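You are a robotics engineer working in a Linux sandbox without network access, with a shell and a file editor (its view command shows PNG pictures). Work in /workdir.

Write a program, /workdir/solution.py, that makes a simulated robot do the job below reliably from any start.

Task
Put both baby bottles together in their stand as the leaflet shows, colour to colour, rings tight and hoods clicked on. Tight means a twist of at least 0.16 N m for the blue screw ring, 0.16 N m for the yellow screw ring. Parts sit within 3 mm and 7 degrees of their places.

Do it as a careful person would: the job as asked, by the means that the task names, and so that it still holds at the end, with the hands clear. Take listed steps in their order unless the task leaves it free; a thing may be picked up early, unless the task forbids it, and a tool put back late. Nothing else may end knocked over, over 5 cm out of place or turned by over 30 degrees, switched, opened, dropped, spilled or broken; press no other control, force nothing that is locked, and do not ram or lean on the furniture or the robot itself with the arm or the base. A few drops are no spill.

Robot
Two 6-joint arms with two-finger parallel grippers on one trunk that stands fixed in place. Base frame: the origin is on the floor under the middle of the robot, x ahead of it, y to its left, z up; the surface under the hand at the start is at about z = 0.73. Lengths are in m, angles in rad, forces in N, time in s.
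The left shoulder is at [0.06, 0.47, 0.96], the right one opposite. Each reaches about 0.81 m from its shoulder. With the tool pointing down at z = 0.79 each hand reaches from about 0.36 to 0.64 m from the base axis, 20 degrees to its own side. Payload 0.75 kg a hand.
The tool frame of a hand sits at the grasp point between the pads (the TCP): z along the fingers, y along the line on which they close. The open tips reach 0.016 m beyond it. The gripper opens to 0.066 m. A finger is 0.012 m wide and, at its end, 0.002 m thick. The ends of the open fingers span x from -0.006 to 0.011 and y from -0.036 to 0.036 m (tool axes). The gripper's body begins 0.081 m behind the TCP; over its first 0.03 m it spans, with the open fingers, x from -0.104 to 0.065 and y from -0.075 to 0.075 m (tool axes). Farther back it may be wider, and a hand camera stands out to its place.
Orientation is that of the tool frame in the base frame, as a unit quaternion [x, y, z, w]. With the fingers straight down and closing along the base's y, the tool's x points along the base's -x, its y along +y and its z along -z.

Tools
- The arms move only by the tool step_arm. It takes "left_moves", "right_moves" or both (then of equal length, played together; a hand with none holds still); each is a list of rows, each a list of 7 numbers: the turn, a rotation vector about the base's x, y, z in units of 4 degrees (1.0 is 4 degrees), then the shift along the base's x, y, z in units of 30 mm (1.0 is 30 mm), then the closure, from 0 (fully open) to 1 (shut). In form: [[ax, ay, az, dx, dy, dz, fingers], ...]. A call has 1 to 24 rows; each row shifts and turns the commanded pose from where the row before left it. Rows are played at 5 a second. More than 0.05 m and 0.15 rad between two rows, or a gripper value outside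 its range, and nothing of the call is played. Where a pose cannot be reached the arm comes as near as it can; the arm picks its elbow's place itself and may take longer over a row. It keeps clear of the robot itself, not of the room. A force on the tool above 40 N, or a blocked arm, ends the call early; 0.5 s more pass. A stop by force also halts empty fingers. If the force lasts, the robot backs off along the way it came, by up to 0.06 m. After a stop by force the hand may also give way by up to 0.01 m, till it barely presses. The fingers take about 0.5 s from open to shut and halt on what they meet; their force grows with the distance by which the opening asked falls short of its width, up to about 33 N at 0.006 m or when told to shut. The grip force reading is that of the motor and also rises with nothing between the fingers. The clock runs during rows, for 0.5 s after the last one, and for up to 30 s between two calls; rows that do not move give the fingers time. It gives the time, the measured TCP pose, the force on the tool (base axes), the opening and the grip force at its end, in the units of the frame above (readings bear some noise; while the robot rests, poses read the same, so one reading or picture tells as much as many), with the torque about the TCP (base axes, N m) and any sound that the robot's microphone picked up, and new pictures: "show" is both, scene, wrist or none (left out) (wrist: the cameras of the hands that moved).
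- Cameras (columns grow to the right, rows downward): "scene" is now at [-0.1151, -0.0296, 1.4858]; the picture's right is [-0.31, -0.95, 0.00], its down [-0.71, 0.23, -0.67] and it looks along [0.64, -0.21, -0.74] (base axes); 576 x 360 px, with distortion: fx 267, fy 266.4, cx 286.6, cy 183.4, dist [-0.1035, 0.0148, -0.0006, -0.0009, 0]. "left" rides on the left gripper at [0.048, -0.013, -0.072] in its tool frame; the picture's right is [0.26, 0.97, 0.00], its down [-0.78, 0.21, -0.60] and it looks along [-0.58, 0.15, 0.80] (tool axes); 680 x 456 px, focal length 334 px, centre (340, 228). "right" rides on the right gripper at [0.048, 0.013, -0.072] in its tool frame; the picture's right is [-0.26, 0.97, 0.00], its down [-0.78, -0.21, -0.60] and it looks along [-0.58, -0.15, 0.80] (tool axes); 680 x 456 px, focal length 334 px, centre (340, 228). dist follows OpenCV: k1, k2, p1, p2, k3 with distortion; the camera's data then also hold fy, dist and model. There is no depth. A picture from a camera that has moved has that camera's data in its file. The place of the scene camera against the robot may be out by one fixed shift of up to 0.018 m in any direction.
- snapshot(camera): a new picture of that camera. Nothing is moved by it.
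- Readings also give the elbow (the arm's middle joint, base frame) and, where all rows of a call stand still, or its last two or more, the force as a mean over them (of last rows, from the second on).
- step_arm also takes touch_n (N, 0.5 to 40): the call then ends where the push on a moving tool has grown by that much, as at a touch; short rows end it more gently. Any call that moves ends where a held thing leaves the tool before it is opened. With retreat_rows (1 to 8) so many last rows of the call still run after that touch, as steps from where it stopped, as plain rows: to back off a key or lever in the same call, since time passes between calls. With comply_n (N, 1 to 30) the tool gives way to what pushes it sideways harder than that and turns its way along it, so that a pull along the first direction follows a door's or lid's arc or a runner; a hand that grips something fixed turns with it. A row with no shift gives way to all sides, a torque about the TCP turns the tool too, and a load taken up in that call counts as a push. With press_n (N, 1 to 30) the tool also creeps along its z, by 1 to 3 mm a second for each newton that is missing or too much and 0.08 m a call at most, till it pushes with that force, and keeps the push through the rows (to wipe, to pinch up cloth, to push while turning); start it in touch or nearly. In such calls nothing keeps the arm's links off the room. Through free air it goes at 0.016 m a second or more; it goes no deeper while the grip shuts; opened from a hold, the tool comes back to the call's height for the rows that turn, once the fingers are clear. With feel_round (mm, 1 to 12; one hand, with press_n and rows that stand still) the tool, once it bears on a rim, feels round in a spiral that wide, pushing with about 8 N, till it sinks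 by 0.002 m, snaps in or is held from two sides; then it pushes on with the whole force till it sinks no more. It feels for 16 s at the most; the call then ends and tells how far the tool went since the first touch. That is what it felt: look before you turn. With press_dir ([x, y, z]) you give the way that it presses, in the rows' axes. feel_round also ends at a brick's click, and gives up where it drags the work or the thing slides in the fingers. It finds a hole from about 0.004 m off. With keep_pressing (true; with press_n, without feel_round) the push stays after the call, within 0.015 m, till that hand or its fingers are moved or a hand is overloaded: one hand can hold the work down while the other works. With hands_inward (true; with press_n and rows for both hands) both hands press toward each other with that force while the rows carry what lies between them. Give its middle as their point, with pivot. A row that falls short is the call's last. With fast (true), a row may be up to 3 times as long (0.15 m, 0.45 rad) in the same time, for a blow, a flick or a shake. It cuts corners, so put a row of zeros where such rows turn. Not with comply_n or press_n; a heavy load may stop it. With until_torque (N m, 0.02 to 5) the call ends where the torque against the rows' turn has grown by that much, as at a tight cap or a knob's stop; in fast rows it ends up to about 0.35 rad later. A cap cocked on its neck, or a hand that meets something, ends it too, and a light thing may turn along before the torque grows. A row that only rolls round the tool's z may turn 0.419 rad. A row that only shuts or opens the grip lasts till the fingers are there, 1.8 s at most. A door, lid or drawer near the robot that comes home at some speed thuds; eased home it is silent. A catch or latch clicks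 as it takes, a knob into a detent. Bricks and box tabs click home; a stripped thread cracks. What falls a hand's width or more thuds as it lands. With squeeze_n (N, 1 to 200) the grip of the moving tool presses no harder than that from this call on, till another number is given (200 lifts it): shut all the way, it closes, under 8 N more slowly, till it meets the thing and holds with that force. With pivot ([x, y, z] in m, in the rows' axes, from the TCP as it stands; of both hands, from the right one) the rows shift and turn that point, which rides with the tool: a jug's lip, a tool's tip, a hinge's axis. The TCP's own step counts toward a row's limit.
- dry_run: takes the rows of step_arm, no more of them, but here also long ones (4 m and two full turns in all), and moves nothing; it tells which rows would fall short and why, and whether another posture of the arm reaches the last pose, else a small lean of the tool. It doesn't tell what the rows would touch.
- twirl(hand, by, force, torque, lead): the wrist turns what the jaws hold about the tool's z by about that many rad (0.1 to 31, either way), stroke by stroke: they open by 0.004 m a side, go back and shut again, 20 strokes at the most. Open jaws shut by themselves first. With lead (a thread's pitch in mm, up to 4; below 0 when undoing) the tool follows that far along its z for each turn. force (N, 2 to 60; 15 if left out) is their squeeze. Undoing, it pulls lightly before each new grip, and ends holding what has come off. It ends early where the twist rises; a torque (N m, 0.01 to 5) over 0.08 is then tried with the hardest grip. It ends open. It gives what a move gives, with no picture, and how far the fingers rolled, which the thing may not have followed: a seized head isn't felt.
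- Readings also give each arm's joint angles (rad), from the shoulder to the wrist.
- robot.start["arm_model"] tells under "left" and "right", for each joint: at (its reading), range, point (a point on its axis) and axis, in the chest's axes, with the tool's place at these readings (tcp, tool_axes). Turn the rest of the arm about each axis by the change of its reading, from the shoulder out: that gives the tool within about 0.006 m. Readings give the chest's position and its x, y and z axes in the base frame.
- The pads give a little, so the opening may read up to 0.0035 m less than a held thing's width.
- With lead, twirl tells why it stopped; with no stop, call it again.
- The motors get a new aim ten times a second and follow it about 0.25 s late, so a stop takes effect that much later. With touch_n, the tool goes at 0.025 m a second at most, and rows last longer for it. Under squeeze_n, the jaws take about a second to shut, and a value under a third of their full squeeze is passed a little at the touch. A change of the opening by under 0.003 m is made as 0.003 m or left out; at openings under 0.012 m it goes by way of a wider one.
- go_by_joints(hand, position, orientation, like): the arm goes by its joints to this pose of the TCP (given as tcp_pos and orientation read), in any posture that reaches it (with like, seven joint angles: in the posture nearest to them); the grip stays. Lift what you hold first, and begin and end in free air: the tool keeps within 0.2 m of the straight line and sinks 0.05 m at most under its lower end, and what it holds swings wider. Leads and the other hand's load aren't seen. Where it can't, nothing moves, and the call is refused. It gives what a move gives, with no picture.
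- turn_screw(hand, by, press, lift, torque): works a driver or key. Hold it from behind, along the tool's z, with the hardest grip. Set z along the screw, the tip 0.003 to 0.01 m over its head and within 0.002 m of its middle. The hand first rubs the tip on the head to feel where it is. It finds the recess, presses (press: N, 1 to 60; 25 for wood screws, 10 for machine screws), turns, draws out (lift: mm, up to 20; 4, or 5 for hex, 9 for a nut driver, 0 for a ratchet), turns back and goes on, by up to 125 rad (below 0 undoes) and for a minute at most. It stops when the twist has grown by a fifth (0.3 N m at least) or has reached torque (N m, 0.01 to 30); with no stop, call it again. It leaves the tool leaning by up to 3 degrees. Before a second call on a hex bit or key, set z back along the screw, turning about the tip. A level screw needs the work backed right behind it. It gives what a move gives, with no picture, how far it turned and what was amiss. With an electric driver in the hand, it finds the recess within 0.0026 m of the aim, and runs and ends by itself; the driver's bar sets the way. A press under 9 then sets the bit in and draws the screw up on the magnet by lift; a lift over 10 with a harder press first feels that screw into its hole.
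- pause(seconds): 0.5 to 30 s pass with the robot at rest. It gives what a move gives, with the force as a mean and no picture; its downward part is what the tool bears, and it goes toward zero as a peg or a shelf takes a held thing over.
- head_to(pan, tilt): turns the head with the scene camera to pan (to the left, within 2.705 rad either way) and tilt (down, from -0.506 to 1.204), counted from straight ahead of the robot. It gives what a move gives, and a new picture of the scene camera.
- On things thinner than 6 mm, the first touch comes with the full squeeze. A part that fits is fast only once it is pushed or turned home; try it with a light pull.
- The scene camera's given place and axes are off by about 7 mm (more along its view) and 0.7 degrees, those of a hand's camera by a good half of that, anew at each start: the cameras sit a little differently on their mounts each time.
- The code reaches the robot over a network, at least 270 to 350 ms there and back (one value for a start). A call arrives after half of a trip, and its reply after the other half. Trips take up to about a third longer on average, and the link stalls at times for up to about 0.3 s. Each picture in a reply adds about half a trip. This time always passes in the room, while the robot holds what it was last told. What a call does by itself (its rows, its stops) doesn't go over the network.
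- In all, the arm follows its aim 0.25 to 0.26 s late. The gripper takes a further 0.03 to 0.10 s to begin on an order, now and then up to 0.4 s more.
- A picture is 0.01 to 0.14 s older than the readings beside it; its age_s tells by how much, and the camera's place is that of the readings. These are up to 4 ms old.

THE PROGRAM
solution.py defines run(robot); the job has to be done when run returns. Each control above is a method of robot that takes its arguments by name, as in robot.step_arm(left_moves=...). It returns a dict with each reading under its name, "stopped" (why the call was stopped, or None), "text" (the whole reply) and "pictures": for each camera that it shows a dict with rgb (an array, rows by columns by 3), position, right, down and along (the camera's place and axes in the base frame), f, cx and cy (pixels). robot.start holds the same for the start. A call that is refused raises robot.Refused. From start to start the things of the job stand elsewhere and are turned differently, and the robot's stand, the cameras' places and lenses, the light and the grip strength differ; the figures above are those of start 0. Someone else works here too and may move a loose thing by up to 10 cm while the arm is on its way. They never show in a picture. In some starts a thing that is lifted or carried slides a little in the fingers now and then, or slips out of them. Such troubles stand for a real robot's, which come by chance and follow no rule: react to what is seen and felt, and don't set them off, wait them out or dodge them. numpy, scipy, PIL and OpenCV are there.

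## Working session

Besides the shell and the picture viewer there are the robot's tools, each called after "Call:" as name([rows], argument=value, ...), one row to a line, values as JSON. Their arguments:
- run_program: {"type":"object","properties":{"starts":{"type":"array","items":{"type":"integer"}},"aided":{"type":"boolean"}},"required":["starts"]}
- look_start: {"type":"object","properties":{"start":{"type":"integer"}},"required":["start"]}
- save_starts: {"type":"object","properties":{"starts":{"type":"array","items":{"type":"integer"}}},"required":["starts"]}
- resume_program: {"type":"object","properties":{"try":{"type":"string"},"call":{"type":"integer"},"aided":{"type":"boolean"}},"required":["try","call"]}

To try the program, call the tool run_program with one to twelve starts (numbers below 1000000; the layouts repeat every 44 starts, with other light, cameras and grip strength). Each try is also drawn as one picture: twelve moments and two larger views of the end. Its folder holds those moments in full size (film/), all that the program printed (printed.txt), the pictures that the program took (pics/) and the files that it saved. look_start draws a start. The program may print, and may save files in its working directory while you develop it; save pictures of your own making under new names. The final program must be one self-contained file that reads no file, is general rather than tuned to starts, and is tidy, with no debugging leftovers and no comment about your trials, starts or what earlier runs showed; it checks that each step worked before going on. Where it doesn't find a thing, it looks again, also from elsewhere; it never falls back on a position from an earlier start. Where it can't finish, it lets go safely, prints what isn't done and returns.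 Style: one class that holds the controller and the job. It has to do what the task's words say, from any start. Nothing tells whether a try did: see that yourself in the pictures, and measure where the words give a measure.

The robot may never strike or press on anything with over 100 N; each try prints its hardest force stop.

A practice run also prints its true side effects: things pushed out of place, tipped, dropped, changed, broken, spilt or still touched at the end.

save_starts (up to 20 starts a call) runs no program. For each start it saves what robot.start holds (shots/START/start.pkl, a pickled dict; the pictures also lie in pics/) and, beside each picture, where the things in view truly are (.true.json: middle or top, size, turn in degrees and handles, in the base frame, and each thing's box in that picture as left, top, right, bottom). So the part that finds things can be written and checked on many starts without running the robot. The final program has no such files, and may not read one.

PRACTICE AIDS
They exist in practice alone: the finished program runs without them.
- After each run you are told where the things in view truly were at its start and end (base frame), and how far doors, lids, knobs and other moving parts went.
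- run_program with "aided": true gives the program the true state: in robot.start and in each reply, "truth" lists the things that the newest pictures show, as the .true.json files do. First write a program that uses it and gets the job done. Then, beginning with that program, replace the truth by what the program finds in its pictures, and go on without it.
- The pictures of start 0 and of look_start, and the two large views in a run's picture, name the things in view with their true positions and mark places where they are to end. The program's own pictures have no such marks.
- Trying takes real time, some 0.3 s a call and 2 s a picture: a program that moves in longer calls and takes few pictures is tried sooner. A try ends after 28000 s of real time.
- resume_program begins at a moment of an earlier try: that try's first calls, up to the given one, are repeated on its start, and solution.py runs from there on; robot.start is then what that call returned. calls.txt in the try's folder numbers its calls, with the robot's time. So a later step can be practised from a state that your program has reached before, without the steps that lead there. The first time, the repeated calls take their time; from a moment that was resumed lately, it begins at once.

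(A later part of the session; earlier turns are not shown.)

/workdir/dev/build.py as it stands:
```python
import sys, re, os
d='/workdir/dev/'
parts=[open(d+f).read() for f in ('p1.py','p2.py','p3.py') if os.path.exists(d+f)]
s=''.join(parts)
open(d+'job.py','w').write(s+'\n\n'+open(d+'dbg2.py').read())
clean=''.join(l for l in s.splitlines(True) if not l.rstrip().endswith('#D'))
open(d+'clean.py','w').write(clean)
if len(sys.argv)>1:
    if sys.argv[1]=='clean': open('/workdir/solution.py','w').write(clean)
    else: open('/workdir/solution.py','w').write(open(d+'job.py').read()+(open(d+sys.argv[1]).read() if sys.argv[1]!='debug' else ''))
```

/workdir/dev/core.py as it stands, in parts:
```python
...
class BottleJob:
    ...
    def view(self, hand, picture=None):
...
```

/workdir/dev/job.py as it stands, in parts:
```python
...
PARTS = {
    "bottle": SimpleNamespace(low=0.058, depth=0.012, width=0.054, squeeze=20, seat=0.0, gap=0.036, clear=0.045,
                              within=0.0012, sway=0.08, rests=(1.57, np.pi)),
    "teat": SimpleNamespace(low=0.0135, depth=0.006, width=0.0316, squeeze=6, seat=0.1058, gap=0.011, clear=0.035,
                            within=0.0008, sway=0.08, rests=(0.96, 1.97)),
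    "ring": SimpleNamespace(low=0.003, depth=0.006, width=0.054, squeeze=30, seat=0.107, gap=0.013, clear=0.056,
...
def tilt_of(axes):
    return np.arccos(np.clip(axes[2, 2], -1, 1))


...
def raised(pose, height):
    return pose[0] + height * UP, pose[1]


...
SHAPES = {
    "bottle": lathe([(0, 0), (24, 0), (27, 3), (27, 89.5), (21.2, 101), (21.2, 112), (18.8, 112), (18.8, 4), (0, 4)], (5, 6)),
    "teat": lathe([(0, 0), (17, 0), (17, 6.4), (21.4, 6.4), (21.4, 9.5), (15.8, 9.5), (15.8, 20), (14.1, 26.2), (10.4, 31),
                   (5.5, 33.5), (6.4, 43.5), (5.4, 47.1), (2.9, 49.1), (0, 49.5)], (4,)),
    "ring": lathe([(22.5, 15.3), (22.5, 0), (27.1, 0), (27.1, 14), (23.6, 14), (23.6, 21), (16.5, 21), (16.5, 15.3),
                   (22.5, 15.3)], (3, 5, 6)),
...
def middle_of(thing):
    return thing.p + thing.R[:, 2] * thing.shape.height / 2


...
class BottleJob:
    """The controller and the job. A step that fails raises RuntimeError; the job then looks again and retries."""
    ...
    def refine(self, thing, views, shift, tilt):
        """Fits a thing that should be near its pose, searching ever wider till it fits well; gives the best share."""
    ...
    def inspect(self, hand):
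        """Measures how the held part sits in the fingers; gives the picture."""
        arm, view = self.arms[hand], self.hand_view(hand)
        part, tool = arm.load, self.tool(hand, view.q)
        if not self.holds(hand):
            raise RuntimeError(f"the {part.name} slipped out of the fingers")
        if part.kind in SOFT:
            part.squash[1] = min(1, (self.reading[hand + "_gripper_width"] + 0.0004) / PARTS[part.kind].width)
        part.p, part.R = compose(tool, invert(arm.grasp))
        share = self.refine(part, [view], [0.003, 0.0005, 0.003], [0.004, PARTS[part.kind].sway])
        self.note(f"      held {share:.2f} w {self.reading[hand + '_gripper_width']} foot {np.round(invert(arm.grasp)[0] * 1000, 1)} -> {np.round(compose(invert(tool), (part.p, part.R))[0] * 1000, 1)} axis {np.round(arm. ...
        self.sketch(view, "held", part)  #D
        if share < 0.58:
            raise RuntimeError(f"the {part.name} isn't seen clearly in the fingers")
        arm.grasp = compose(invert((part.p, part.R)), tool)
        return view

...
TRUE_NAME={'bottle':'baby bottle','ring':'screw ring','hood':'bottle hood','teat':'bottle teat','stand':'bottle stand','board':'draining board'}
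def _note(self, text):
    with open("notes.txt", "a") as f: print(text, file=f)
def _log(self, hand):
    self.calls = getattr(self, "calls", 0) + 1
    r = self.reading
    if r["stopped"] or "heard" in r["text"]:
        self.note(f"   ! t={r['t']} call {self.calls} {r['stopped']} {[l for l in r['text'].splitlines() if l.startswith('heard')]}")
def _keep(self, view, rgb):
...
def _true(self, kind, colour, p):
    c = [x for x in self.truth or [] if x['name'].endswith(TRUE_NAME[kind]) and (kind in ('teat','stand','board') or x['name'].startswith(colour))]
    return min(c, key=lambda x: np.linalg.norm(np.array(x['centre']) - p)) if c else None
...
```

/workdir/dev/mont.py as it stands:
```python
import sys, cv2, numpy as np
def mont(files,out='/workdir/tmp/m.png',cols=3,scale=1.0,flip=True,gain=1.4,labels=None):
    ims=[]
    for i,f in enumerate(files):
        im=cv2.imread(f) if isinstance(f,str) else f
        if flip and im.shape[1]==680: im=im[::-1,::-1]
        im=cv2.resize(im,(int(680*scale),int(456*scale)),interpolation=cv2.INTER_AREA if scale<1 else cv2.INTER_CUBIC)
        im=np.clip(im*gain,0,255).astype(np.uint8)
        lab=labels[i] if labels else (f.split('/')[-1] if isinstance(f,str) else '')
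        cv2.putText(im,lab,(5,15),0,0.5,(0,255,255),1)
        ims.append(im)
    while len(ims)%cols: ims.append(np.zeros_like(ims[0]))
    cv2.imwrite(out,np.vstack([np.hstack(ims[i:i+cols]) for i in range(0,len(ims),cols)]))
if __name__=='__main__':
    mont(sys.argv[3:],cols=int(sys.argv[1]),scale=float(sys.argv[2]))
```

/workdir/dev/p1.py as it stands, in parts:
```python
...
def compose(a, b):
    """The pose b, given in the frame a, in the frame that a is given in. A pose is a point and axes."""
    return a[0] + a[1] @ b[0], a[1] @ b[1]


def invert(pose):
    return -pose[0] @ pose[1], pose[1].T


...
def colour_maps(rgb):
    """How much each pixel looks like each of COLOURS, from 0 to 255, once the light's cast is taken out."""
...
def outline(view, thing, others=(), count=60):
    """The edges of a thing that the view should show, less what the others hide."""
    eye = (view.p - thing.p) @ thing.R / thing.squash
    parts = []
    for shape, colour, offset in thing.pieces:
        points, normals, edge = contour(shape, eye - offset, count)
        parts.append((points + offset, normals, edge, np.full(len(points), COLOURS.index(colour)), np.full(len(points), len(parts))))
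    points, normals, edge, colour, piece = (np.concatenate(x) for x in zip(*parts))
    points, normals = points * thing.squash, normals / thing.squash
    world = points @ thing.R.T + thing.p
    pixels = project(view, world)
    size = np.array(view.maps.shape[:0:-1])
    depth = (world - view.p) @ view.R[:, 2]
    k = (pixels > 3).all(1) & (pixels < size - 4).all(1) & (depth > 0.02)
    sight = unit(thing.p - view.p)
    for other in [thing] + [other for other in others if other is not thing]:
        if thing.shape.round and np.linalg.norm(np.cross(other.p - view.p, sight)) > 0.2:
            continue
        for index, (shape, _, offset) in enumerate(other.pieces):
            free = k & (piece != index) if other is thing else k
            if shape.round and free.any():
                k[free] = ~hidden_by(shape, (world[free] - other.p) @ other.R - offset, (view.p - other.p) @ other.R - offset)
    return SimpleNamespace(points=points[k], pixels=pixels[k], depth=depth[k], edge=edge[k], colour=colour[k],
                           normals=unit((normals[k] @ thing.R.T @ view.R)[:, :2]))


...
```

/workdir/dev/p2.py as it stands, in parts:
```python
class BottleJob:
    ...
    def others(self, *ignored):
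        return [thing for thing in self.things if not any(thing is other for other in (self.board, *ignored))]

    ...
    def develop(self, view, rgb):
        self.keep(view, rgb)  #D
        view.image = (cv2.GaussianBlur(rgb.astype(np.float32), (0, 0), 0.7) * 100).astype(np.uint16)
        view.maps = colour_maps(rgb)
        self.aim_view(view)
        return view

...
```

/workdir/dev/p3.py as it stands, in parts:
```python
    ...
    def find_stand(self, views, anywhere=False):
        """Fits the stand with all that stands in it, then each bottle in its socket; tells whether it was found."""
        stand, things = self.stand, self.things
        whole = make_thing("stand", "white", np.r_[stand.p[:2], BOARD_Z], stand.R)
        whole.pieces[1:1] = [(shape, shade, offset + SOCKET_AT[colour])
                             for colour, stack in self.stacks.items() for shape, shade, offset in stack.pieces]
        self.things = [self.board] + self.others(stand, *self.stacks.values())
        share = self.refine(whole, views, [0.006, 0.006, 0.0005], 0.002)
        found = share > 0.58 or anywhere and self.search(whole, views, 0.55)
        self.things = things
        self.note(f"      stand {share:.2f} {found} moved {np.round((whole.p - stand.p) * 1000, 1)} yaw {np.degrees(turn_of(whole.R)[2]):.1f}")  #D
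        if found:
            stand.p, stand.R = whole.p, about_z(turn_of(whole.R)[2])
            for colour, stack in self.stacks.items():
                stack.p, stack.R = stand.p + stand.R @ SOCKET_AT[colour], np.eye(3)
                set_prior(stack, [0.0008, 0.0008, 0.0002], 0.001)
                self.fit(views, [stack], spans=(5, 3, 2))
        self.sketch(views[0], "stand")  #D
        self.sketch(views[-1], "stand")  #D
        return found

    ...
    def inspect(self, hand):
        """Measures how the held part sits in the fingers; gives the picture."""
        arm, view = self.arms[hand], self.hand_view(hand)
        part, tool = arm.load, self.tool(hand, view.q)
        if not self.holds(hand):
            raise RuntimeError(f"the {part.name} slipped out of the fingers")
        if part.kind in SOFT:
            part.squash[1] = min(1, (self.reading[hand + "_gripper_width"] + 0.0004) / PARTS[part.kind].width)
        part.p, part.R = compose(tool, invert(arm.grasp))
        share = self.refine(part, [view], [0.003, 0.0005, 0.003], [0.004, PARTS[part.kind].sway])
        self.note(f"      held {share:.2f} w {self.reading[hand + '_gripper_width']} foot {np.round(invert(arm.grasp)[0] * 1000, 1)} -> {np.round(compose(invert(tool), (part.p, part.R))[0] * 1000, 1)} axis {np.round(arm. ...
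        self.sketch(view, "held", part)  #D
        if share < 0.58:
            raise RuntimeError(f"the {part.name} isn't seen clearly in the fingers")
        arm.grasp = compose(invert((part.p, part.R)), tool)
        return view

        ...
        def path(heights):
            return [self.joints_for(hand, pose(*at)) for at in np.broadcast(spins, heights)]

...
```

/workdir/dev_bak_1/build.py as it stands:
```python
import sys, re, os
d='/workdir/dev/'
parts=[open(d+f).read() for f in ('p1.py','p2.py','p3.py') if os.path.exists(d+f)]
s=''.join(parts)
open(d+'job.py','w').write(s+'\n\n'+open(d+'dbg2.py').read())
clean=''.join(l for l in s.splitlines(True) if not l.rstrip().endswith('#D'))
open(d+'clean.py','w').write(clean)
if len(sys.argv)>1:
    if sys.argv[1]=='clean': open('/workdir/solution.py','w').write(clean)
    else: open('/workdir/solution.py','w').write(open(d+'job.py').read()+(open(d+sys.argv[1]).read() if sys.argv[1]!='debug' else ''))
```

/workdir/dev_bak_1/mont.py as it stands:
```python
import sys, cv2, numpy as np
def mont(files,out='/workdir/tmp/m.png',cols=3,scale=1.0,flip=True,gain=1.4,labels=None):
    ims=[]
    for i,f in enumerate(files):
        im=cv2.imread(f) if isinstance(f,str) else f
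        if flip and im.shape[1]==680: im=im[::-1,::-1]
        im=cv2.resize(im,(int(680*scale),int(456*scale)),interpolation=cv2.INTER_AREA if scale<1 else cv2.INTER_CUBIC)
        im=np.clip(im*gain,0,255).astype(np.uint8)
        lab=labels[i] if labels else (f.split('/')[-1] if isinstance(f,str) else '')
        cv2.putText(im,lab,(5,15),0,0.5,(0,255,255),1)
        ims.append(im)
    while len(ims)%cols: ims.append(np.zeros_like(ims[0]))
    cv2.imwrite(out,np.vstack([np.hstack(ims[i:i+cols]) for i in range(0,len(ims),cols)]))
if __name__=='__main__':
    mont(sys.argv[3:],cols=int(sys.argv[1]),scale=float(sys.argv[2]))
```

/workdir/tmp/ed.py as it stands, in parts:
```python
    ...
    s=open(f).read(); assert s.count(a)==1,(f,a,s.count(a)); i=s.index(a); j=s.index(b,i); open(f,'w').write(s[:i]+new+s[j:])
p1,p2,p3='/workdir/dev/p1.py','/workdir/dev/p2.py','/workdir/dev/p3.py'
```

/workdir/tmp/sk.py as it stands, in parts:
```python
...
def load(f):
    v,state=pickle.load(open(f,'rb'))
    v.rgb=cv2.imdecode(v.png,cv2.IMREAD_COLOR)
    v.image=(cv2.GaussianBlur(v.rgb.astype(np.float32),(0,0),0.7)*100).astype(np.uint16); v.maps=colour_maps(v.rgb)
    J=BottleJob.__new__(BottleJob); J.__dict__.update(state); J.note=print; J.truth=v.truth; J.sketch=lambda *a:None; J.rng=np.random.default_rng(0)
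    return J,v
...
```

View /workdir/tmp/m.png

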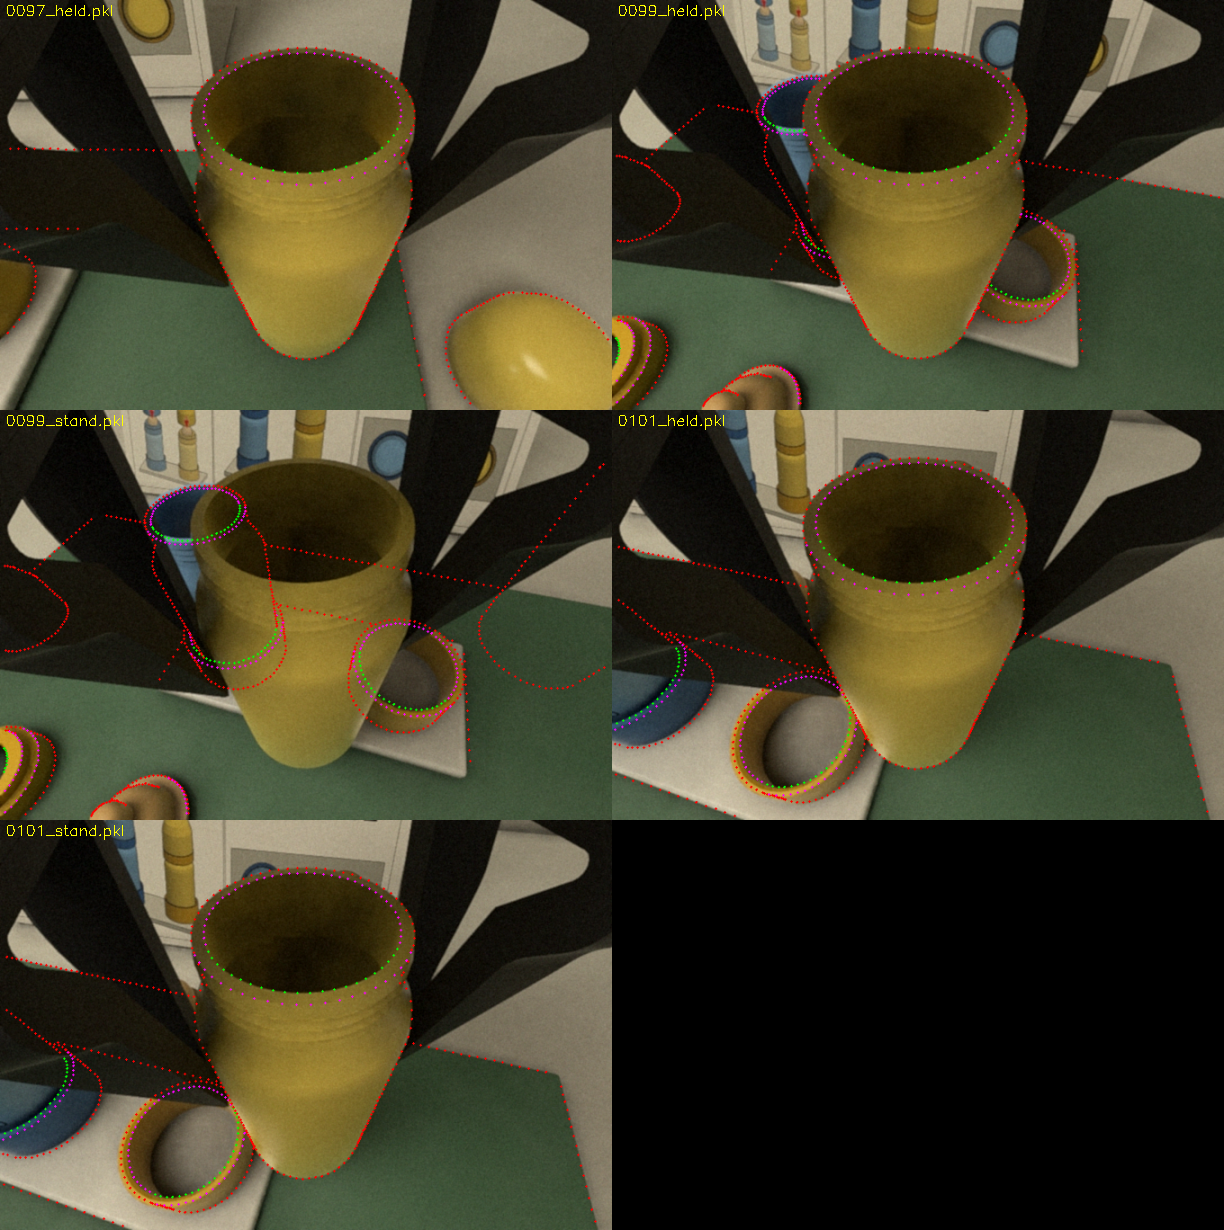

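```bash
cd /workdir; cat tmp/ed.py; python3 - <<'E'
import sys; sys.path.insert(0,'/workdir/tmp')
def sub(f,a,b):
    s=open(f).read(); assert s.count(a)==1,(a,s.count(a)); open(f,'w').write(s.replace(a,b))
sub('dev/p1.py','for other in [thing] + [other for other in others if other is not thing]:','for other in [thing] + view.held + [other for other in others if other is not thing]:')
sub('dev/p2.py','        view.maps = colour_maps(rgb)\n','        view.maps, view.held = colour_maps(rgb), []\n')
sub('dev/p3.py','        arm.grasp = compose(invert((part.p, part.R)), tool)\n        return view','        arm.grasp, view.held = compose(invert((part.p, part.R)), tool), [SimpleNamespace(**vars(part))]\n        return view')
sub('dev/p3.py','self.things = [self.board] + self.others(stand, *self.stacks.values())','self.things = [self.board] + self.others(stand, *self.stacks.values(), *(arm.load for arm in self.arms.values()))')
sub('tmp/sk.py',"v.maps=colour_maps(v.rgb)\n","v.maps=colour_maps(v.rgb); v.held=getattr(v,'held',[])\n")
E
python3 dev/build.py
cat > tmp/st2.py <<'E'
import sys; sys.path.insert(0,'tmp')
from sk import *
import os
for run in sys.argv[1:]:
    fs=sorted(glob.glob(f'runs/{run}/dbg/0*_stand.pkl')); fs=[f for f in fs if os.path.exists(f.replace('stand','held'))]
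    for a,b in list(zip(fs[::2],fs[1::2]))[:3]:
        vs=[]
        for f in (a,b):
            J,v=load(f.replace('stand','held')); v.held=[x.load for x in J.arms.values() if x.load]; vs.append(v)
        msg=[]; J.note=msg.append
        J.find_stand(vs); print(run,a[-14:-4],msg[-1])
E
python3 tmp/st2.py 034_start0 034_start13 034_start3 034_start5 034_start7 034_start20 034_start30 034_start41
```

```text
def sub(f,a,b):
    s=open(f).read(); assert s.count(a)==1,(f,a,s.count(a)); open(f,'w').write(s.replace(a,b))
def between(f,a,b,new):
    s=open(f).read(); assert s.count(a)==1,(f,a,s.count(a)); i=s.index(a); j=s.index(b,i); open(f,'w').write(s[:i]+new+s[j:])
p1,p2,p3='/workdir/dev/p1.py','/workdir/dev/p2.py','/workdir/dev/p3.py'
034_start0 0066_stand       stand 0.77 True moved [-0.4 -0.2  0. ] yaw -0.2
034_start0 0099_stand       stand 0.80 True moved [ 0.3  0.6 -0. ] yaw -0.6
034_start0 0106_stand       stand 0.77 True moved [0.5 0.2 0.6] yaw -0.9
034_start13 0070_stand       stand 0.86 True moved [ 0.2 -0.2 -0.4] yaw 0.0
034_start13 0105_stand       stand 0.82 True moved [ 0.1 -0.1 -0.7] yaw -0.4
034_start13 0112_stand       stand 0.78 True moved [ 0.3 -0.1 -0.7] yaw -0.4
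034_start3 0063_stand       stand 0.85 True moved [ 0.2 -0.1 -0.2] yaw -0.5
034_start3 0099_stand       stand 0.77 True moved [ 0.9 -0.5  0.3] yaw -0.6
034_start3 0108_stand       stand 0.75 True moved [ 0.9 -0.5  0.7] yaw -0.8
034_start5 0068_stand       stand 0.77 True moved [-0.1 -0.5  0.1] yaw -0.4
034_start5 0102_stand       stand 0.85 True moved [ 0.8 -0.5 -0.6] yaw 0.1
034_start5 0111_stand       stand 0.82 True moved [ 0.7 -0.2 -0.5] yaw 0.0
034_start7 0091_stand       stand 0.87 True moved [ 0.3 -0.3  0.2] yaw 0.1
034_start7 0126_stand       stand 0.69 True moved [ 0.9 -0.7  0.4] yaw -0.3
034_start7 0135_stand       stand 0.73 True moved [ 0.7 -0.9  0.6] yaw -0.3
034_start20 0070_stand       stand 0.78 True moved [-0.1 -0.5 -0.1] yaw 0.2
034_start20 0111_stand       stand 0.86 True moved [ 1.  -1.  -0.2] yaw 0.4
034_start20 0118_stand       stand 0.87 True moved [ 0.9 -0.9 -0.3] yaw 0.4
034_start30 0062_stand       stand 0.81 True moved [-0.  -0.1 -0.3] yaw -0.1
034_start30 0071_stand       stand 0.85 True moved [ 0.   0.  -0.2] yaw 0.0
034_start30 0131_stand       stand 0.78 True moved [-0.3 -0.7 -0.1] yaw -0.3
034_start41 0070_stand       stand 0.85 True moved [-1.8 -0.2  1.2] yaw -1.6
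034_start41 0103_stand       stand 0.83 True moved [ 1.   0.8 -0.3] yaw -0.5
034_start41 0110_stand       stand 0.71 True moved [ 0.9  0.7 -0.1] yaw -0.2
```

```bash
cd /workdir; grep -B8 -A3 "clearly" runs/034_start30/notes.txt | grep -v "guess\|confirm \|settle" | cut -c1-200; grep -h "held " runs/034_*/notes.txt | awk '{print $2}' | sort | uniq -c | head -12; python3 tmp/sk.py 034_start30 "list(range(96,100))+list(range(285,302))" 2 0.9
```

```text
      lower 48 miss [-0.4 -0.3 -0.1] F [-0.2, 0.4, 2.2] w 0.0659
      lower 37 miss [-0.1  0.2  0.6] F [0.3, -0.3, 3.1] w 0.0659
      lower 25 miss [ 0.2  0.3 -0.3] F [1.0, 0.3, 2.5] w 0.0659
      lower 14 miss [0.2 0.6 0.8] F [-1.3, -2.9, 2.4] w 0.0659
      lower 2 miss [-0.2 -0.6 -1.2] F [-0.5, 0.2, 1.9] w 0.0659
      lowered miss [ 0.4  0.2 -0.2] F [0.7, 1.1, 2.7] w 0.0659
      gripped 0.0531 19.3
      held 0.51 w 0.0531 foot [14.2  0.  72.9] -> [13.4  1.  74.5] axis [-0.199  0.    -0.98 ] -> [-0.186 -0.006 -0.982]
  !! the blue bottle isn't seen clearly in the fingers t=265.2 calls=99
--
      lower 49 miss [-0.6  0.2 -0.7] F [0.5, 1.1, 2.0] w 0.0659
      lower 37 miss [-1.1 -0.4 -0.3] F [0.3, 0.9, 2.3] w 0.0659
      lower 25 miss [-0.4  0.9  0.1] F [0.4, -0.3, 1.4] w 0.0659
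      lower 14 miss [-0.4  0.2  0.2] F [0.1, 0.2, 2.9] w 0.0659
      lower 2 miss [ 0.   1.1 -0.3] F [0.0, -0.6, 2.0] w 0.0659
      lowered miss [-0.1  0.9  0.1] F [-0.3, -0.6, 2.1] w 0.0659
      gripped 0.0522 19.5
      held 0.47 w 0.0522 foot [-2.   0.  72.5] -> [-1.2 -0.  71.5] axis [-0.  0. -1.] -> [-0.005 -0.002 -1.   ]
  !! the yellow bottle isn't seen clearly in the fingers t=727.9 calls=292
      lower 13 miss [ 1.4 -0.6 -0.6] F [0.3, 0.2, 1.7] w 0.0522
      lower 2 miss [-0.3 -2.8 -8.6] F [-1.2, 0.1, 14.3] w 0.0522
      1 0.47
      1 0.51
      1 0.60
      2 0.64
      1 0.65
      1 0.67
      1 0.68
      1 0.69
      3 0.70
      1 0.71
      3 0.72
      3 0.73
```

View /workdir/tmp/m.png

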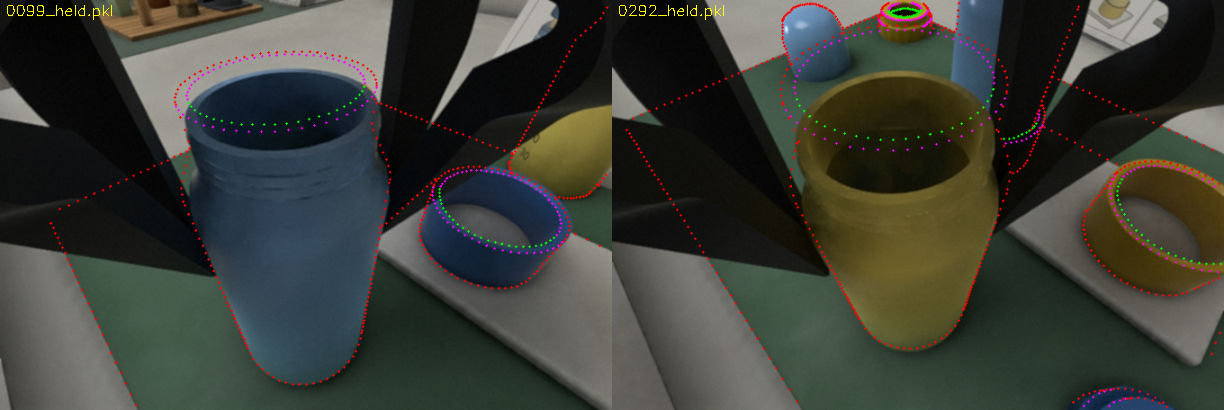

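```bash
cd /workdir; cat > tmp/slide.py <<'E'
import sys; sys.path.insert(0,'tmp')
from sk import *
from job import _true
for run in sys.argv[1:]:
    for f in sorted(glob.glob(f'runs/{run}/dbg/0*_held.pkl')):
        J,v=load(f)
        part=[x.load for x in J.arms.values() if x.load][0]
        a=_true(J,part.kind,part.colour,middle_of(part))
        if a: print(run,f[-13:-9],part.name,np.round((middle_of(part)-a['centre'])*1000,1),'tilt',round(np.degrees(tilt_of(part.R)),1),a['tilt'])
E
python3 tmp/slide.py 034_start30; grep -n "" runs/034_start30/calls.txt | sed -n 95,101p | cut -c1-200
```

```text
034_start30 0060 blue bottle [ 2.4 -1.3  0.2] tilt 0.7 1
034_start30 0062 blue bottle [ 1.7 -1.2  0.7] tilt 0.9 1
034_start30 0064 blue bottle [ 1.7 -1.8 -0.1] tilt 0.7 1
034_start30 0068 blue bottle [ 4.1 -1.7 -0.7] tilt 10.1 10
034_start30 0071 blue bottle [ 1.9 -1.6  0.3] tilt 0.3 0
034_start30 0073 blue bottle [ 1.9 -1.9 -0.3] tilt 0.7 0
034_start30 0099 blue bottle [ 1.8 -1.7  4.8] tilt 1.5 0
034_start30 0129 blue bottle [ 2.  -1.7  0.7] tilt 1.4 1
034_start30 0131 blue bottle [ 2.5 -2.3  0.7] tilt 0.7 1
034_start30 0133 blue bottle [ 1.7 -3.1  0.7] tilt 1.9 2
034_start30 0137 blue bottle [ 2.3 -2.3  0.9] tilt 0.1 0
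034_start30 0142 blue bottle [ 1.6 -2.5  0.9] tilt 0.1 0
034_start30 0168 yellow bottle [ 1.6 -2.   0.1] tilt 2.3 2
034_start30 0170 yellow bottle [ 1.9 -1.6  1.2] tilt 1.3 1
034_start30 0172 yellow bottle [ 1.8 -2.6  0.7] tilt 0.6 0
034_start30 0175 yellow bottle [ 1.  -1.8  0.8] tilt 22.8 22
034_start30 0177 yellow bottle [ 1.6 -2.   0.7] tilt 0.3 0
034_start30 0179 yellow bottle [ 2.4 -2.2  0.9] tilt 0.2 1
034_start30 0205 yellow bottle [ 2.2 -1.1  0.5] tilt 1.2 0
034_start30 0207 yellow bottle [ 0.9 -2.1  0.1] tilt 0.7 1
034_start30 0209 yellow bottle [ 1.7 -3.1  0.6] tilt 0.9 1
034_start30 0235 yellow bottle [ 2.  -1.7  1.4] tilt 1.4 1
034_start30 0237 yellow bottle [ 1.6 -1.4  1.4] tilt 1.1 1
034_start30 0239 yellow bottle [ 1.1 -2.9  0.6] tilt 1.8 2
034_start30 0263 yellow bottle [ 1.3 -1.   0.7] tilt 1.5 1
034_start30 0265 yellow bottle [ 1.1 -1.7  1.3] tilt 1.2 1
034_start30 0267 yellow bottle [ 1.5 -1.8  1.5] tilt 2.0 2
034_start30 0292 yellow bottle [ 2.6 -1.5 11.8] tilt 1.8 0
95:95 259.3 s step_arm
96:96 260.6 s step_arm
97:97 262.3 s step_arm
98:98 264.1 s step_arm
99:99 265.2 s step_arm
100:100 268.1 s step_arm
101:101 271.8 s step_arm
```

```bash
cd /workdir; python3 - <<'E'
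import sys; sys.path.insert(0,'/workdir/tmp')
from ed import *
sub(p3,'''        part.p, part.R = compose(tool, invert(arm.grasp))
        share = self.refine(part, [view], [0.003, 0.0005, 0.003], [0.004, PARTS[part.kind].sway])
''','''        share = 0.0
        for slide in (0, 0.005, 0.01, 0.016, 0.023):
            if share < 0.8:
                part.p, part.R = raised(compose(tool, invert(arm.grasp)), -slide)
                fitted = self.refine(part, [view], [0.003, 0.0005, 0.003], [0.004, PARTS[part.kind].sway])
                if not slide or fitted > share + 0.05:
                    share, best = fitted, (part.p, part.R)
        part.p, part.R = best
''')
sub('dev/dbg2.py','''def _note(self, text):
    with open("notes.txt", "a") as f: print(text, file=f)
''','''def _note(self, text):
    with open("notes.txt", "a") as f: print(text, file=f)
    if text.startswith("=="): self.fails = 0
    if text.startswith("  !!"):
        self.fails = getattr(self, "fails", 0) + 1
        if self.fails >= 4: raise SystemExit
''')
E
cat >> dev/dbg2.py <<'E'
def run(robot):
    try: BottleJob(robot).run()
    except SystemExit: print("debug stop")
E
python3 dev/build.py
cat > tmp/slide2.py <<'E'
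import sys; sys.path.insert(0,'tmp')
from sk import *
from job import _true
for run in sys.argv[1:]:
    for f in sorted(glob.glob(f'runs/{run}/dbg/0*_held.pkl')):
        J,v=load(f); msg=[]; J.note=msg.append
        hand=[h for h,x in J.arms.items() if x.load][0]; part=J.arms[hand].load
        if part.kind=='hood': part.shape=SHAPES['hood']; part.pieces=[(part.shape,part.colour,np.zeros(3))]
        J.hand_view=lambda h:v
        J.reading={hand+'_gripper_width':part.squash[1]*PARTS[part.kind].width-0.0004}
        before=part.p.copy()
        try: J.inspect(hand)
        except RuntimeError as e: print(e)
        a=_true(J,part.kind,part.colour,middle_of(part))
        if a and (np.linalg.norm(part.p-before)>.0012 or float(msg[0].split()[1])<.7): print(run,f[-13:-9],part.name,msg[0].split()[1],np.round((part.p-before)*1000,1),np.round((middle_of(part)-a['centre'])*1000,1),'tilt',round(np.degrees(tilt_of(part.R)),1),a['tilt'])
E
python3 tmp/slide2.py 034_start30 034_start7 033_start1 033_start2 033_start0
```

```text
034_start30 0099 blue bottle 0.93 [ 0.5  1.1 -4.5] [ 2.1 -1.8  0.4] tilt 0.4 0
034_start30 0177 yellow bottle 0.64 [0. 0. 0.] [ 1.6 -2.   0.7] tilt 0.3 0
034_start30 0205 yellow bottle 0.69 [0. 0. 0.] [ 2.2 -1.1  0.5] tilt 1.2 0
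034_start30 0292 yellow bottle 0.88 [  0.4   0.3 -10.7] [ 1.9 -1.8  1.1] tilt 0.5 0
034_start7 0132 yellow bottle 0.65 [0. 0. 0.] [-1.9 -0.8  0.4] tilt 0.6 0
033_start1 0125 yellow bottle 0.68 [-0.5 -0.3  0.1] [ 8.3 -3.2  0.3] tilt 0.5 1
033_start1 0541 blue hood 0.76 [ 2.8 -2.8  0. ] [ 8.2 -3.1  0.8] tilt 0.3 0
033_start1 0544 blue hood 0.67 [-2.2  2.1 -0.2] [ 9.4 -4.7  0.8] tilt 0.4 14
033_start1 0551 blue hood 0.80 [ 2.3 -2.   0.9] [ 8.5 -3.5  1.1] tilt 0.4 0
033_start1 0554 blue hood 0.73 [-3.7  4.1 -1.1] [ 9.3 -4.2  0.9] tilt 0.5 12
033_start1 0559 blue hood 0.77 [ 1.4 -2.1 -0.4] [ 7.2 -1.5  0.4] tilt 0.4 9
033_start1 0609 yellow hood 0.69 [0.3 0.3 0.2] [ 8.8 -2.4 -0.1] tilt 1.0 0
033_start1 0612 yellow hood 0.95 [0.6 0.3 1.8] [ 8.9 -2.9 -0.3] tilt 0.6 2
033_start1 0619 yellow hood 0.81 [-0.9 -1.5 -0.2] [ 8.4 -2.8 -0.2] tilt 0.2 2
the yellow hood isn't seen clearly in the fingers
033_start1 0621 yellow hood 0.46 [ 0.8  1.6 -0.6] [ 5.9 -4.7  1. ] tilt 0.5 10
033_start1 0624 yellow hood 0.66 [1.9 1.5 0.6] [ 7.7 -3.2  0.5] tilt 0.3 1
033_start1 0627 yellow hood 0.71 [-1.  -1.2 -0.4] [ 9.  -1.5  0.1] tilt 0.2 10
the yellow hood isn't seen clearly in the fingers
033_start1 0635 yellow hood 0.46 [0.9 1.4 0. ] [ 5.8 -4.4  0.5] tilt 0.4 9
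033_start1 0641 yellow hood 0.69 [-1.  -0.7  0.5] [ 8.2 -3.1  0.1] tilt 0.3 2
033_start2 0538 yellow hood 0.62 [-6.9 -4.6 -0.1] [-6.3 -2.  -0.4] tilt 1.3 22
the blue ring isn't seen clearly in the fingers
033_start0 0207 blue ring 0.39 [2.2 2.2 2.5] [ 9.3  6.  -4.9] tilt 2.5 7
the blue ring isn't seen clearly in the fingers
033_start0 0211 blue ring 0.56 [-0. -0.  0.] [ 2.7 -0.1 -0.3] tilt 1.5 15
the blue ring isn't seen clearly in the fingers
033_start0 0213 blue ring 0.52 [-0.4 -1.1  0.6] [ 2.  -0.6  0.7] tilt 1.6 14
033_start0 0231 blue ring 0.67 [0.1 0.  0. ] [ 3.9 -0.3  1.3] tilt 0.6 5
033_start0 0623 blue hood 0.58 [-4.  -2.3  3.8] [ 5.3  1.2 -1.6] tilt 0.2 22
033_start0 0626 blue hood 0.60 [ 0.4 -0.3 -2.2] [ 8.   2.3 -3.5] tilt 0.4 23
033_start0 0628 blue hood 0.69 [-0.7 -0.7 -0.6] [ 3.5 -0.4 -0.5] tilt 0.1 17
033_start0 0639 blue hood 0.95 [0.1 0.  1.3] [ 2.9 -0.5 -0.3] tilt 0.8 20
```

```bash
cd /workdir; python3 dev/build.py debug; python3 -c "import ast;ast.parse(open('solution.py').read())"; python3 -m pyflakes dev/clean.py 2>/dev/null
```

```text
(no output)
```

Call:
run_program(starts=[0,13,5,41], aided=true)

```text
start 0: the program ran to its end; ended at 481 s after 182 calls; force stops 0; side effects: none; picture: runs/035_start0/film.png
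truly, at the start (base frame, m): blue baby bottle middle [0.466, -0.013, 0.796], turned -61.0 degrees; bottle teat middle [0.339, -0.103, 0.764], turned 94.0 degrees; yellow baby bottle middle [0.465, -0.388, 0.796], turned 48.0 degrees; bottle teat middle [0.551, -0.147, 0.764], turned -139.0 degrees; blue screw ring middle [0.313, -0.388, 0.75], turned 42.0 degrees; blue bottle hood middle [0.43, 0.067, 0.764], turned 90.0 degrees; yellow screw ring middle [0.333, -0.008, 0.75], turned 71.0 degrees; yellow bottle hood middle [0.431, -0.49, 0.754], turned 66.0 degrees; green draining board middle [0.42, -0.165, 0.735], turned -90.0 degrees; bottle stand middle [0.45, -0.165, 0.759], turned -90.0 degrees
truly, at the end (base frame, m): blue baby bottle middle [0.451, -0.11, 0.804], turned -61.0 degrees; bottle teat middle [0.452, -0.11, 0.878], turned 79.0 degrees; yellow baby bottle middle [0.45, -0.22, 0.804], turned 63.0 degrees; bottle teat middle [0.53, -0.169, 0.764], turned -136.0 degrees; blue screw ring middle [0.313, -0.388, 0.75], turned 42.0 degrees; blue bottle hood middle [0.43, 0.067, 0.764], turned 90.0 degrees; yellow screw ring middle [0.333, -0.008, 0.75], turned 71.0 degrees; yellow bottle hood middle [0.431, -0.49, 0.754], turned 66.0 degrees; bottle stand middle [0.45, -0.165, 0.759], turned -90.0 degrees; green draining board middle [0.42, -0.165, 0.735], turned -90.0 degrees; bottle leaflet middle [0.731, -0.093, 0.863], turned -87.0 degrees
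Trouble: the tan teat isn't where it was
Trouble: no grip brings the tan teat to its place
Trouble: no grip brings the tan teat to its place
Trouble: no grip brings the tan teat to its place
debug stop

start 13: the program ran to its end; ended at 665 s after 256 calls; force stops 0; side effects: none; picture: runs/035_start13/film.png
truly, at the start (base frame, m): blue baby bottle middle [0.5, 0.098, 0.796], turned 70.0 degrees; bottle teat middle [0.304, -0.075, 0.764], turned 80.0 degrees; yellow baby bottle middle [0.455, -0.256, 0.796], turned -105.0 degrees; bottle teat middle [0.495, -0.089, 0.764], turned -43.0 degrees; blue screw ring middle [0.308, -0.265, 0.75], turned 42.0 degrees; blue bottle hood middle [0.38, 0.167, 0.764], turned 90.0 degrees; yellow screw ring middle [0.274, -0.168, 0.75], turned 61.0 degrees; yellow bottle hood middle [0.386, -0.344, 0.764], turned -92.0 degrees; bottle stand middle [0.4, -0.065, 0.759], turned -90.0 degrees; green draining board middle [0.37, -0.065, 0.735], turned -90.0 degrees
truly, at the end (base frame, m): blue baby bottle middle [0.4, -0.01, 0.804], turned 55.0 degrees; bottle teat middle [0.399, -0.011, 0.878], turned 112.0 degrees; yellow baby bottle middle [0.402, -0.12, 0.804], turned -90.0 degrees; bottle teat middle [0.402, -0.119, 0.878], turned -133.0 degrees; blue bottle hood middle [0.38, 0.167, 0.764], turned 90.0 degrees; yellow screw ring middle [0.274, -0.168, 0.75], turned 61.0 degrees; yellow bottle hood middle [0.386, -0.344, 0.764], turned -92.0 degrees; bottle leaflet middle [0.701, -0.047, 0.863], turned -100.0 degrees; bottle stand middle [0.401, -0.065, 0.759], turned -90.0 degrees; green draining board middle [0.37, -0.065, 0.735], turned -90.0 degrees
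Trouble: the right arm stopped short: out of reach
Trouble: the right arm stopped short: stopped in row 5 (right hand): the held thing left the tool; the commanded pose is now the measured one
Trouble: no grip brings the blue ring to its place
Trouble: no grip brings the blue ring to its place
debug stop

start 5: the program ran to its end; ended at 1469 s after 591 calls; force stops 0; side effects: none; picture: runs/035_start5/film.png
truly, at the start (base frame, m): blue baby bottle middle [0.55, 0.053, 0.796], turned -131.0 degrees; bottle teat middle [0.36, -0.313, 0.759], turned 142.0 degrees; yellow baby bottle middle [0.335, -0.092, 0.796], turned -109.0 degrees; bottle teat middle [0.352, 0.039, 0.764], turned 154.0 degrees; blue screw ring middle [0.402, -0.209, 0.75], turned 130.0 degrees; blue bottle hood middle [0.481, 0.163, 0.764], turned -36.0 degrees; yellow screw ring middle [0.33, 0.215, 0.75], turned -113.0 degrees; yellow bottle hood middle [0.499, -0.284, 0.764], turned -152.0 degrees; bottle stand middle [0.45, -0.015, 0.759], turned -90.0 degrees; green draining board middle [0.42, -0.015, 0.735], turned -90.0 degrees
truly, at the end (base frame, m): blue baby bottle middle [0.448, 0.04, 0.804], turned -161.0 degrees; yellow baby bottle middle [0.449, -0.069, 0.804], turned 178.0 degrees; blue screw ring middle [0.448, 0.04, 0.859], turned -77.0 degrees; blue bottle hood middle [0.448, 0.04, 0.887], turned -49.0 degrees; yellow screw ring middle [0.449, -0.069, 0.859], turned 10.0 degrees; yellow bottle hood middle [0.449, -0.069, 0.887], turned -136.0 degrees
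Trouble: the blue ring didn't go into its seat
Both bottles are together in the stand.

start 41: the program ran to its end; ended at 420 s after 154 calls; force stops 0; side effects: none; picture: runs/035_start41/film.png
truly, at the start (base frame, m): blue baby bottle middle [0.551, -0.068, 0.796], turned 11.0 degrees; bottle teat middle [0.356, -0.201, 0.764], turned -15.0 degrees; yellow baby bottle middle [0.531, -0.294, 0.796], turned -128.0 degrees; bottle teat middle [0.615, -0.151, 0.744], turned 32.0 degrees; blue screw ring middle [0.316, -0.303, 0.75], turned -131.0 degrees; blue bottle hood middle [0.381, 0.106, 0.764], turned -134.0 degrees; yellow screw ring middle [0.325, 0.01, 0.75], turned 40.0 degrees; yellow bottle hood middle [0.423, -0.303, 0.764], turned 39.0 degrees; green draining board middle [0.42, -0.115, 0.735], turned -90.0 degrees; bottle stand middle [0.45, -0.115, 0.759], turned -90.0 degrees; bottle leaflet middle [0.74, -0.187, 0.863], turned -83.0 degrees
truly, at the end (base frame, m): blue baby bottle middle [0.45, -0.06, 0.804], turned 8.0 degrees; bottle teat middle [0.356, -0.201, 0.764], turned -15.0 degrees; yellow baby bottle middle [0.451, -0.17, 0.804], turned -113.0 degrees; bottle teat middle [0.615, -0.151, 0.744], turned 32.0 degrees; blue screw ring middle [0.316, -0.303, 0.75], turned -131.0 degrees; blue bottle hood middle [0.381, 0.106, 0.764], turned -134.0 degrees; yellow screw ring middle [0.325, 0.01, 0.75], turned 40.0 degrees; yellow bottle hood middle [0.423, -0.303, 0.764], turned 39.0 degrees; bottle leaflet middle [0.74, -0.187, 0.863], turned -83.0 degrees; bottle stand middle [0.45, -0.115, 0.759], turned -90.0 degrees; green draining board middle [0.42, -0.115, 0.735], turned -90.0 degrees
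Trouble: no grip brings the tan teat to its place
Trouble: no grip brings the tan teat to its place
Trouble: no grip brings the tan teat to its place
Trouble: no grip brings the tan teat to its place
debug stop
```

```bash
cd /workdir; F='guess\|confirm \|lower \|settle\|turn [0-9]'; echo ---0; grep -v "$F" runs/035_start0/notes.txt | cut -c1-200 | sed -n '/teat for the blue/,$p'; echo ---13;  grep -v "$F" runs/035_start13/notes.txt | cut -c1-200 | sed -n '/ring for the blue/,$p'; echo ---41; grep -v "$F" runs/035_start41/notes.txt | cut -c1-200 | sed -n '/teat for the blue/,$p'
```

```text
---0
== put the teat for the blue socket in place  call 116 t=297.4 cpu 22
   plan tan teat->blue right lean 0.20 cost 0.08+0.05 from [ 0.343 -0.103  0.741] to [ 0.454 -0.109  0.854] tilt 0.00 early False
      near tan teat 0.90 moved [0.3 0.4 0. ]
      lowered miss [-1.1  0.8  0.3] F [0.8, 1.9, 2.2] w 0.066
      gripped 0.0276 8.4
      held 0.91 w 0.0263 foot [ 2.3  0.  27.6] -> [ 3.9  0.4 27.3] axis [-0.199  0.    -0.98 ] -> [-0.243 -0.001 -0.97 ]
   plan tan teat->blue right lean 0.25 cost 0.00+0.07 from [ 0.338 -0.106  0.753] to [ 0.454 -0.109  0.854] tilt 0.00 early False
      held 0.94 w 0.0263 foot [ 3.9  0.4 27.3] -> [ 3.5  0.5 27.3] axis [-0.243 -0.001 -0.97 ] -> [-0.224 -0.002 -0.974]
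      held 0.96 w 0.0263 foot [ 3.5  0.5 27.3] -> [ 3.5  0.5 27.4] axis [-0.224 -0.002 -0.974] -> [-0.224 -0.002 -0.974]
      stand 0.83 True moved [-2.1 -0.   0.7] yaw -1.0
      held 0.96 w 0.0263 foot [ 3.5  0.5 27.4] -> [ 3.7  0.5 27.2] axis [-0.224 -0.002 -0.974] -> [-0.225 -0.    -0.974]
      lined up 0.011 [ 0.1 -0.6  0.3] tilt 0.002 TRUE d [1. 0.] z 0.865 tilt 1 mine z 0.8661
      lowered miss [-1.3 -0.1  0.1] F [0.7, 2.2, 5.4] w 0.0263
      held 0.97 w 0.0265 foot [ 3.7  0.5 27.2] -> [ 4.1  0.4 27.3] axis [-0.225 -0.    -0.974] -> [-0.268 -0.003 -0.964]
      lined up 0 [ 1.2  0.1 -0.3] tilt 0.038 TRUE d [2. 0.] z 0.854 tilt 1 mine z 0.8545
      stand 0.79 True moved [ 0.4 -0.5 -0.7] yaw -0.5
   on seat 0.96 [ 0.4 -0.5  1.9] tilt 0.008 TRUE d [1. 0.] z 0.854 tilt 0 mine z 0.8559
== put the teat for the yellow socket in place  call 146 t=369.4 cpu 24
   plan tan teat->yellow right lean 0.20 cost 0.34+0.05 from [ 0.555 -0.147  0.74 ] to [ 0.453 -0.221  0.854] tilt 0.00 early False
      near tan teat 0.07 moved [-0.3  0.3 -0. ]
  !! the tan teat isn't where it was t=403.4 calls=157
  !! no grip brings the tan teat to its place t=429.4 calls=166
  !! no grip brings the tan teat to its place t=457.0 calls=174
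  !! no grip brings the tan teat to its place t=480.7 calls=182
---13
== put the ring for the blue socket in place  call 190 t=480.5 cpu 28
   plan blue ring->blue right lean 0.20 cost 0.27+0.07 from [ 0.303 -0.264  0.74 ] to [ 0.396 -0.009  0.855] tilt 0.00 early False
      near blue ring 0.93 moved [ 0.  -0.5  0.7]
      lowered miss [-0.   0.4  0.3] F [-2.9, -1.2, 3.2] w 0.0659
      gripped 0.0533 32.5
      held 0.95 w 0.0533 foot [ 1.4  0.  19.5] -> [ 1.2  0.2 20.7] axis [-0.199  0.    -0.98 ] -> [-0.177  0.001 -0.984]
   plan blue ring->blue right lean 0.18 cost 0.00+0.08 from [ 0.299 -0.266  0.759] to [ 0.396 -0.009  0.855] tilt 0.00 early False
      held 0.92 w 0.0533 foot [ 1.2  0.2 20.7] -> [ 1.2  0.1 21. ] axis [-0.177  0.001 -0.984] -> [-0.172  0.003 -0.985]
      held 0.94 w 0.0533 foot [ 1.2  0.1 21. ] -> [ 1.3  0.  20.9] axis [-0.172  0.003 -0.985] -> [-0.172  0.005 -0.985]
      stand 0.82 True moved [-1.   0.4  0.3] yaw -0.7
      held 0.93 w 0.0533 foot [ 1.3  0.  20.9] -> [ 1.7  0.1 20.4] axis [-0.172  0.005 -0.985] -> [-0.184  0.006 -0.983]
      lined up 0.013 [-0.6 -1.  -0.4] tilt 0.016 TRUE d [ 0. -1.] z 0.866 tilt 2 mine z 0.8680
      held 0.94 w 0.0533 foot [ 1.7  0.1 20.4] -> [ 1.7  0.1 20.4] axis [-0.184  0.006 -0.983] -> [-0.185  0.007 -0.983]
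      lined up 0.013 [0.2 0.2 0.3] tilt 0.002 TRUE d [1. 0.] z 0.868 tilt 1 mine z 0.8688
      lowered miss [-0.6 -2.7 -6.3] F [-0.3, 1.6, 14.1] w 0.0533
      held 0.94 w 0.0533 foot [ 1.7  0.1 20.4] -> [ 2.2  0.2 20.1] axis [-0.185  0.007 -0.983] -> [-0.24   0.008 -0.971]
      lined up 0 [0.4 2.9 6.4] tilt 0.035 TRUE d [1. 2.] z 0.86 tilt 3 mine z 0.8619
  !! the right arm stopped short: out of reach t=580.9 calls=227
      held 0.89 w 0.0529 foot [ 2.2  0.2 20.1] -> [ 3.3  0.1 24.6] axis [-0.24   0.008 -0.971] -> [-0.341  0.005 -0.94 ]
   plan blue ring->blue right lean 0.35 cost 0.00+0.14 from [ 0.3   -0.465  1.033] to [ 0.396 -0.009  0.855] tilt 0.00 early False
      held 0.93 w 0.0529 foot [ 3.3  0.1 24.6] -> [ 4.   0.1 28.1] axis [-0.341  0.005 -0.94 ] -> [-0.391  0.005 -0.921]
      held 0.93 w 0.0529 foot [ 4.   0.1 28.1] -> [ 4.6  0.2 29.7] axis [-0.391  0.005 -0.921] -> [-0.413  0.004 -0.911]
      stand 0.95 True moved [-0.6 -1.1  0.4] yaw 0.5
   ! t=610.5 call 237 stopped in row 5 (right hand): the held thing left the tool; the commanded pose is now the measured one ['heard: thud']
  !! the right arm stopped short: stopped in row 5 (right hand): the held thing left the tool; the commanded pose is now the measured one t=610.5 calls=237
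  !! no grip brings the blue ring to its place t=636.5 calls=248
  !! no grip brings the blue ring to its place t=664.3 calls=256
---41
== put the teat for the blue socket in place  call 121 t=316.4 cpu 32
  !! no grip brings the tan teat to its place t=346.6 calls=130
  !! no grip brings the tan teat to its place t=370.5 calls=138
  !! no grip brings the tan teat to its place t=394.4 calls=146
  !! no grip brings the tan teat to its place t=420.0 calls=154
```

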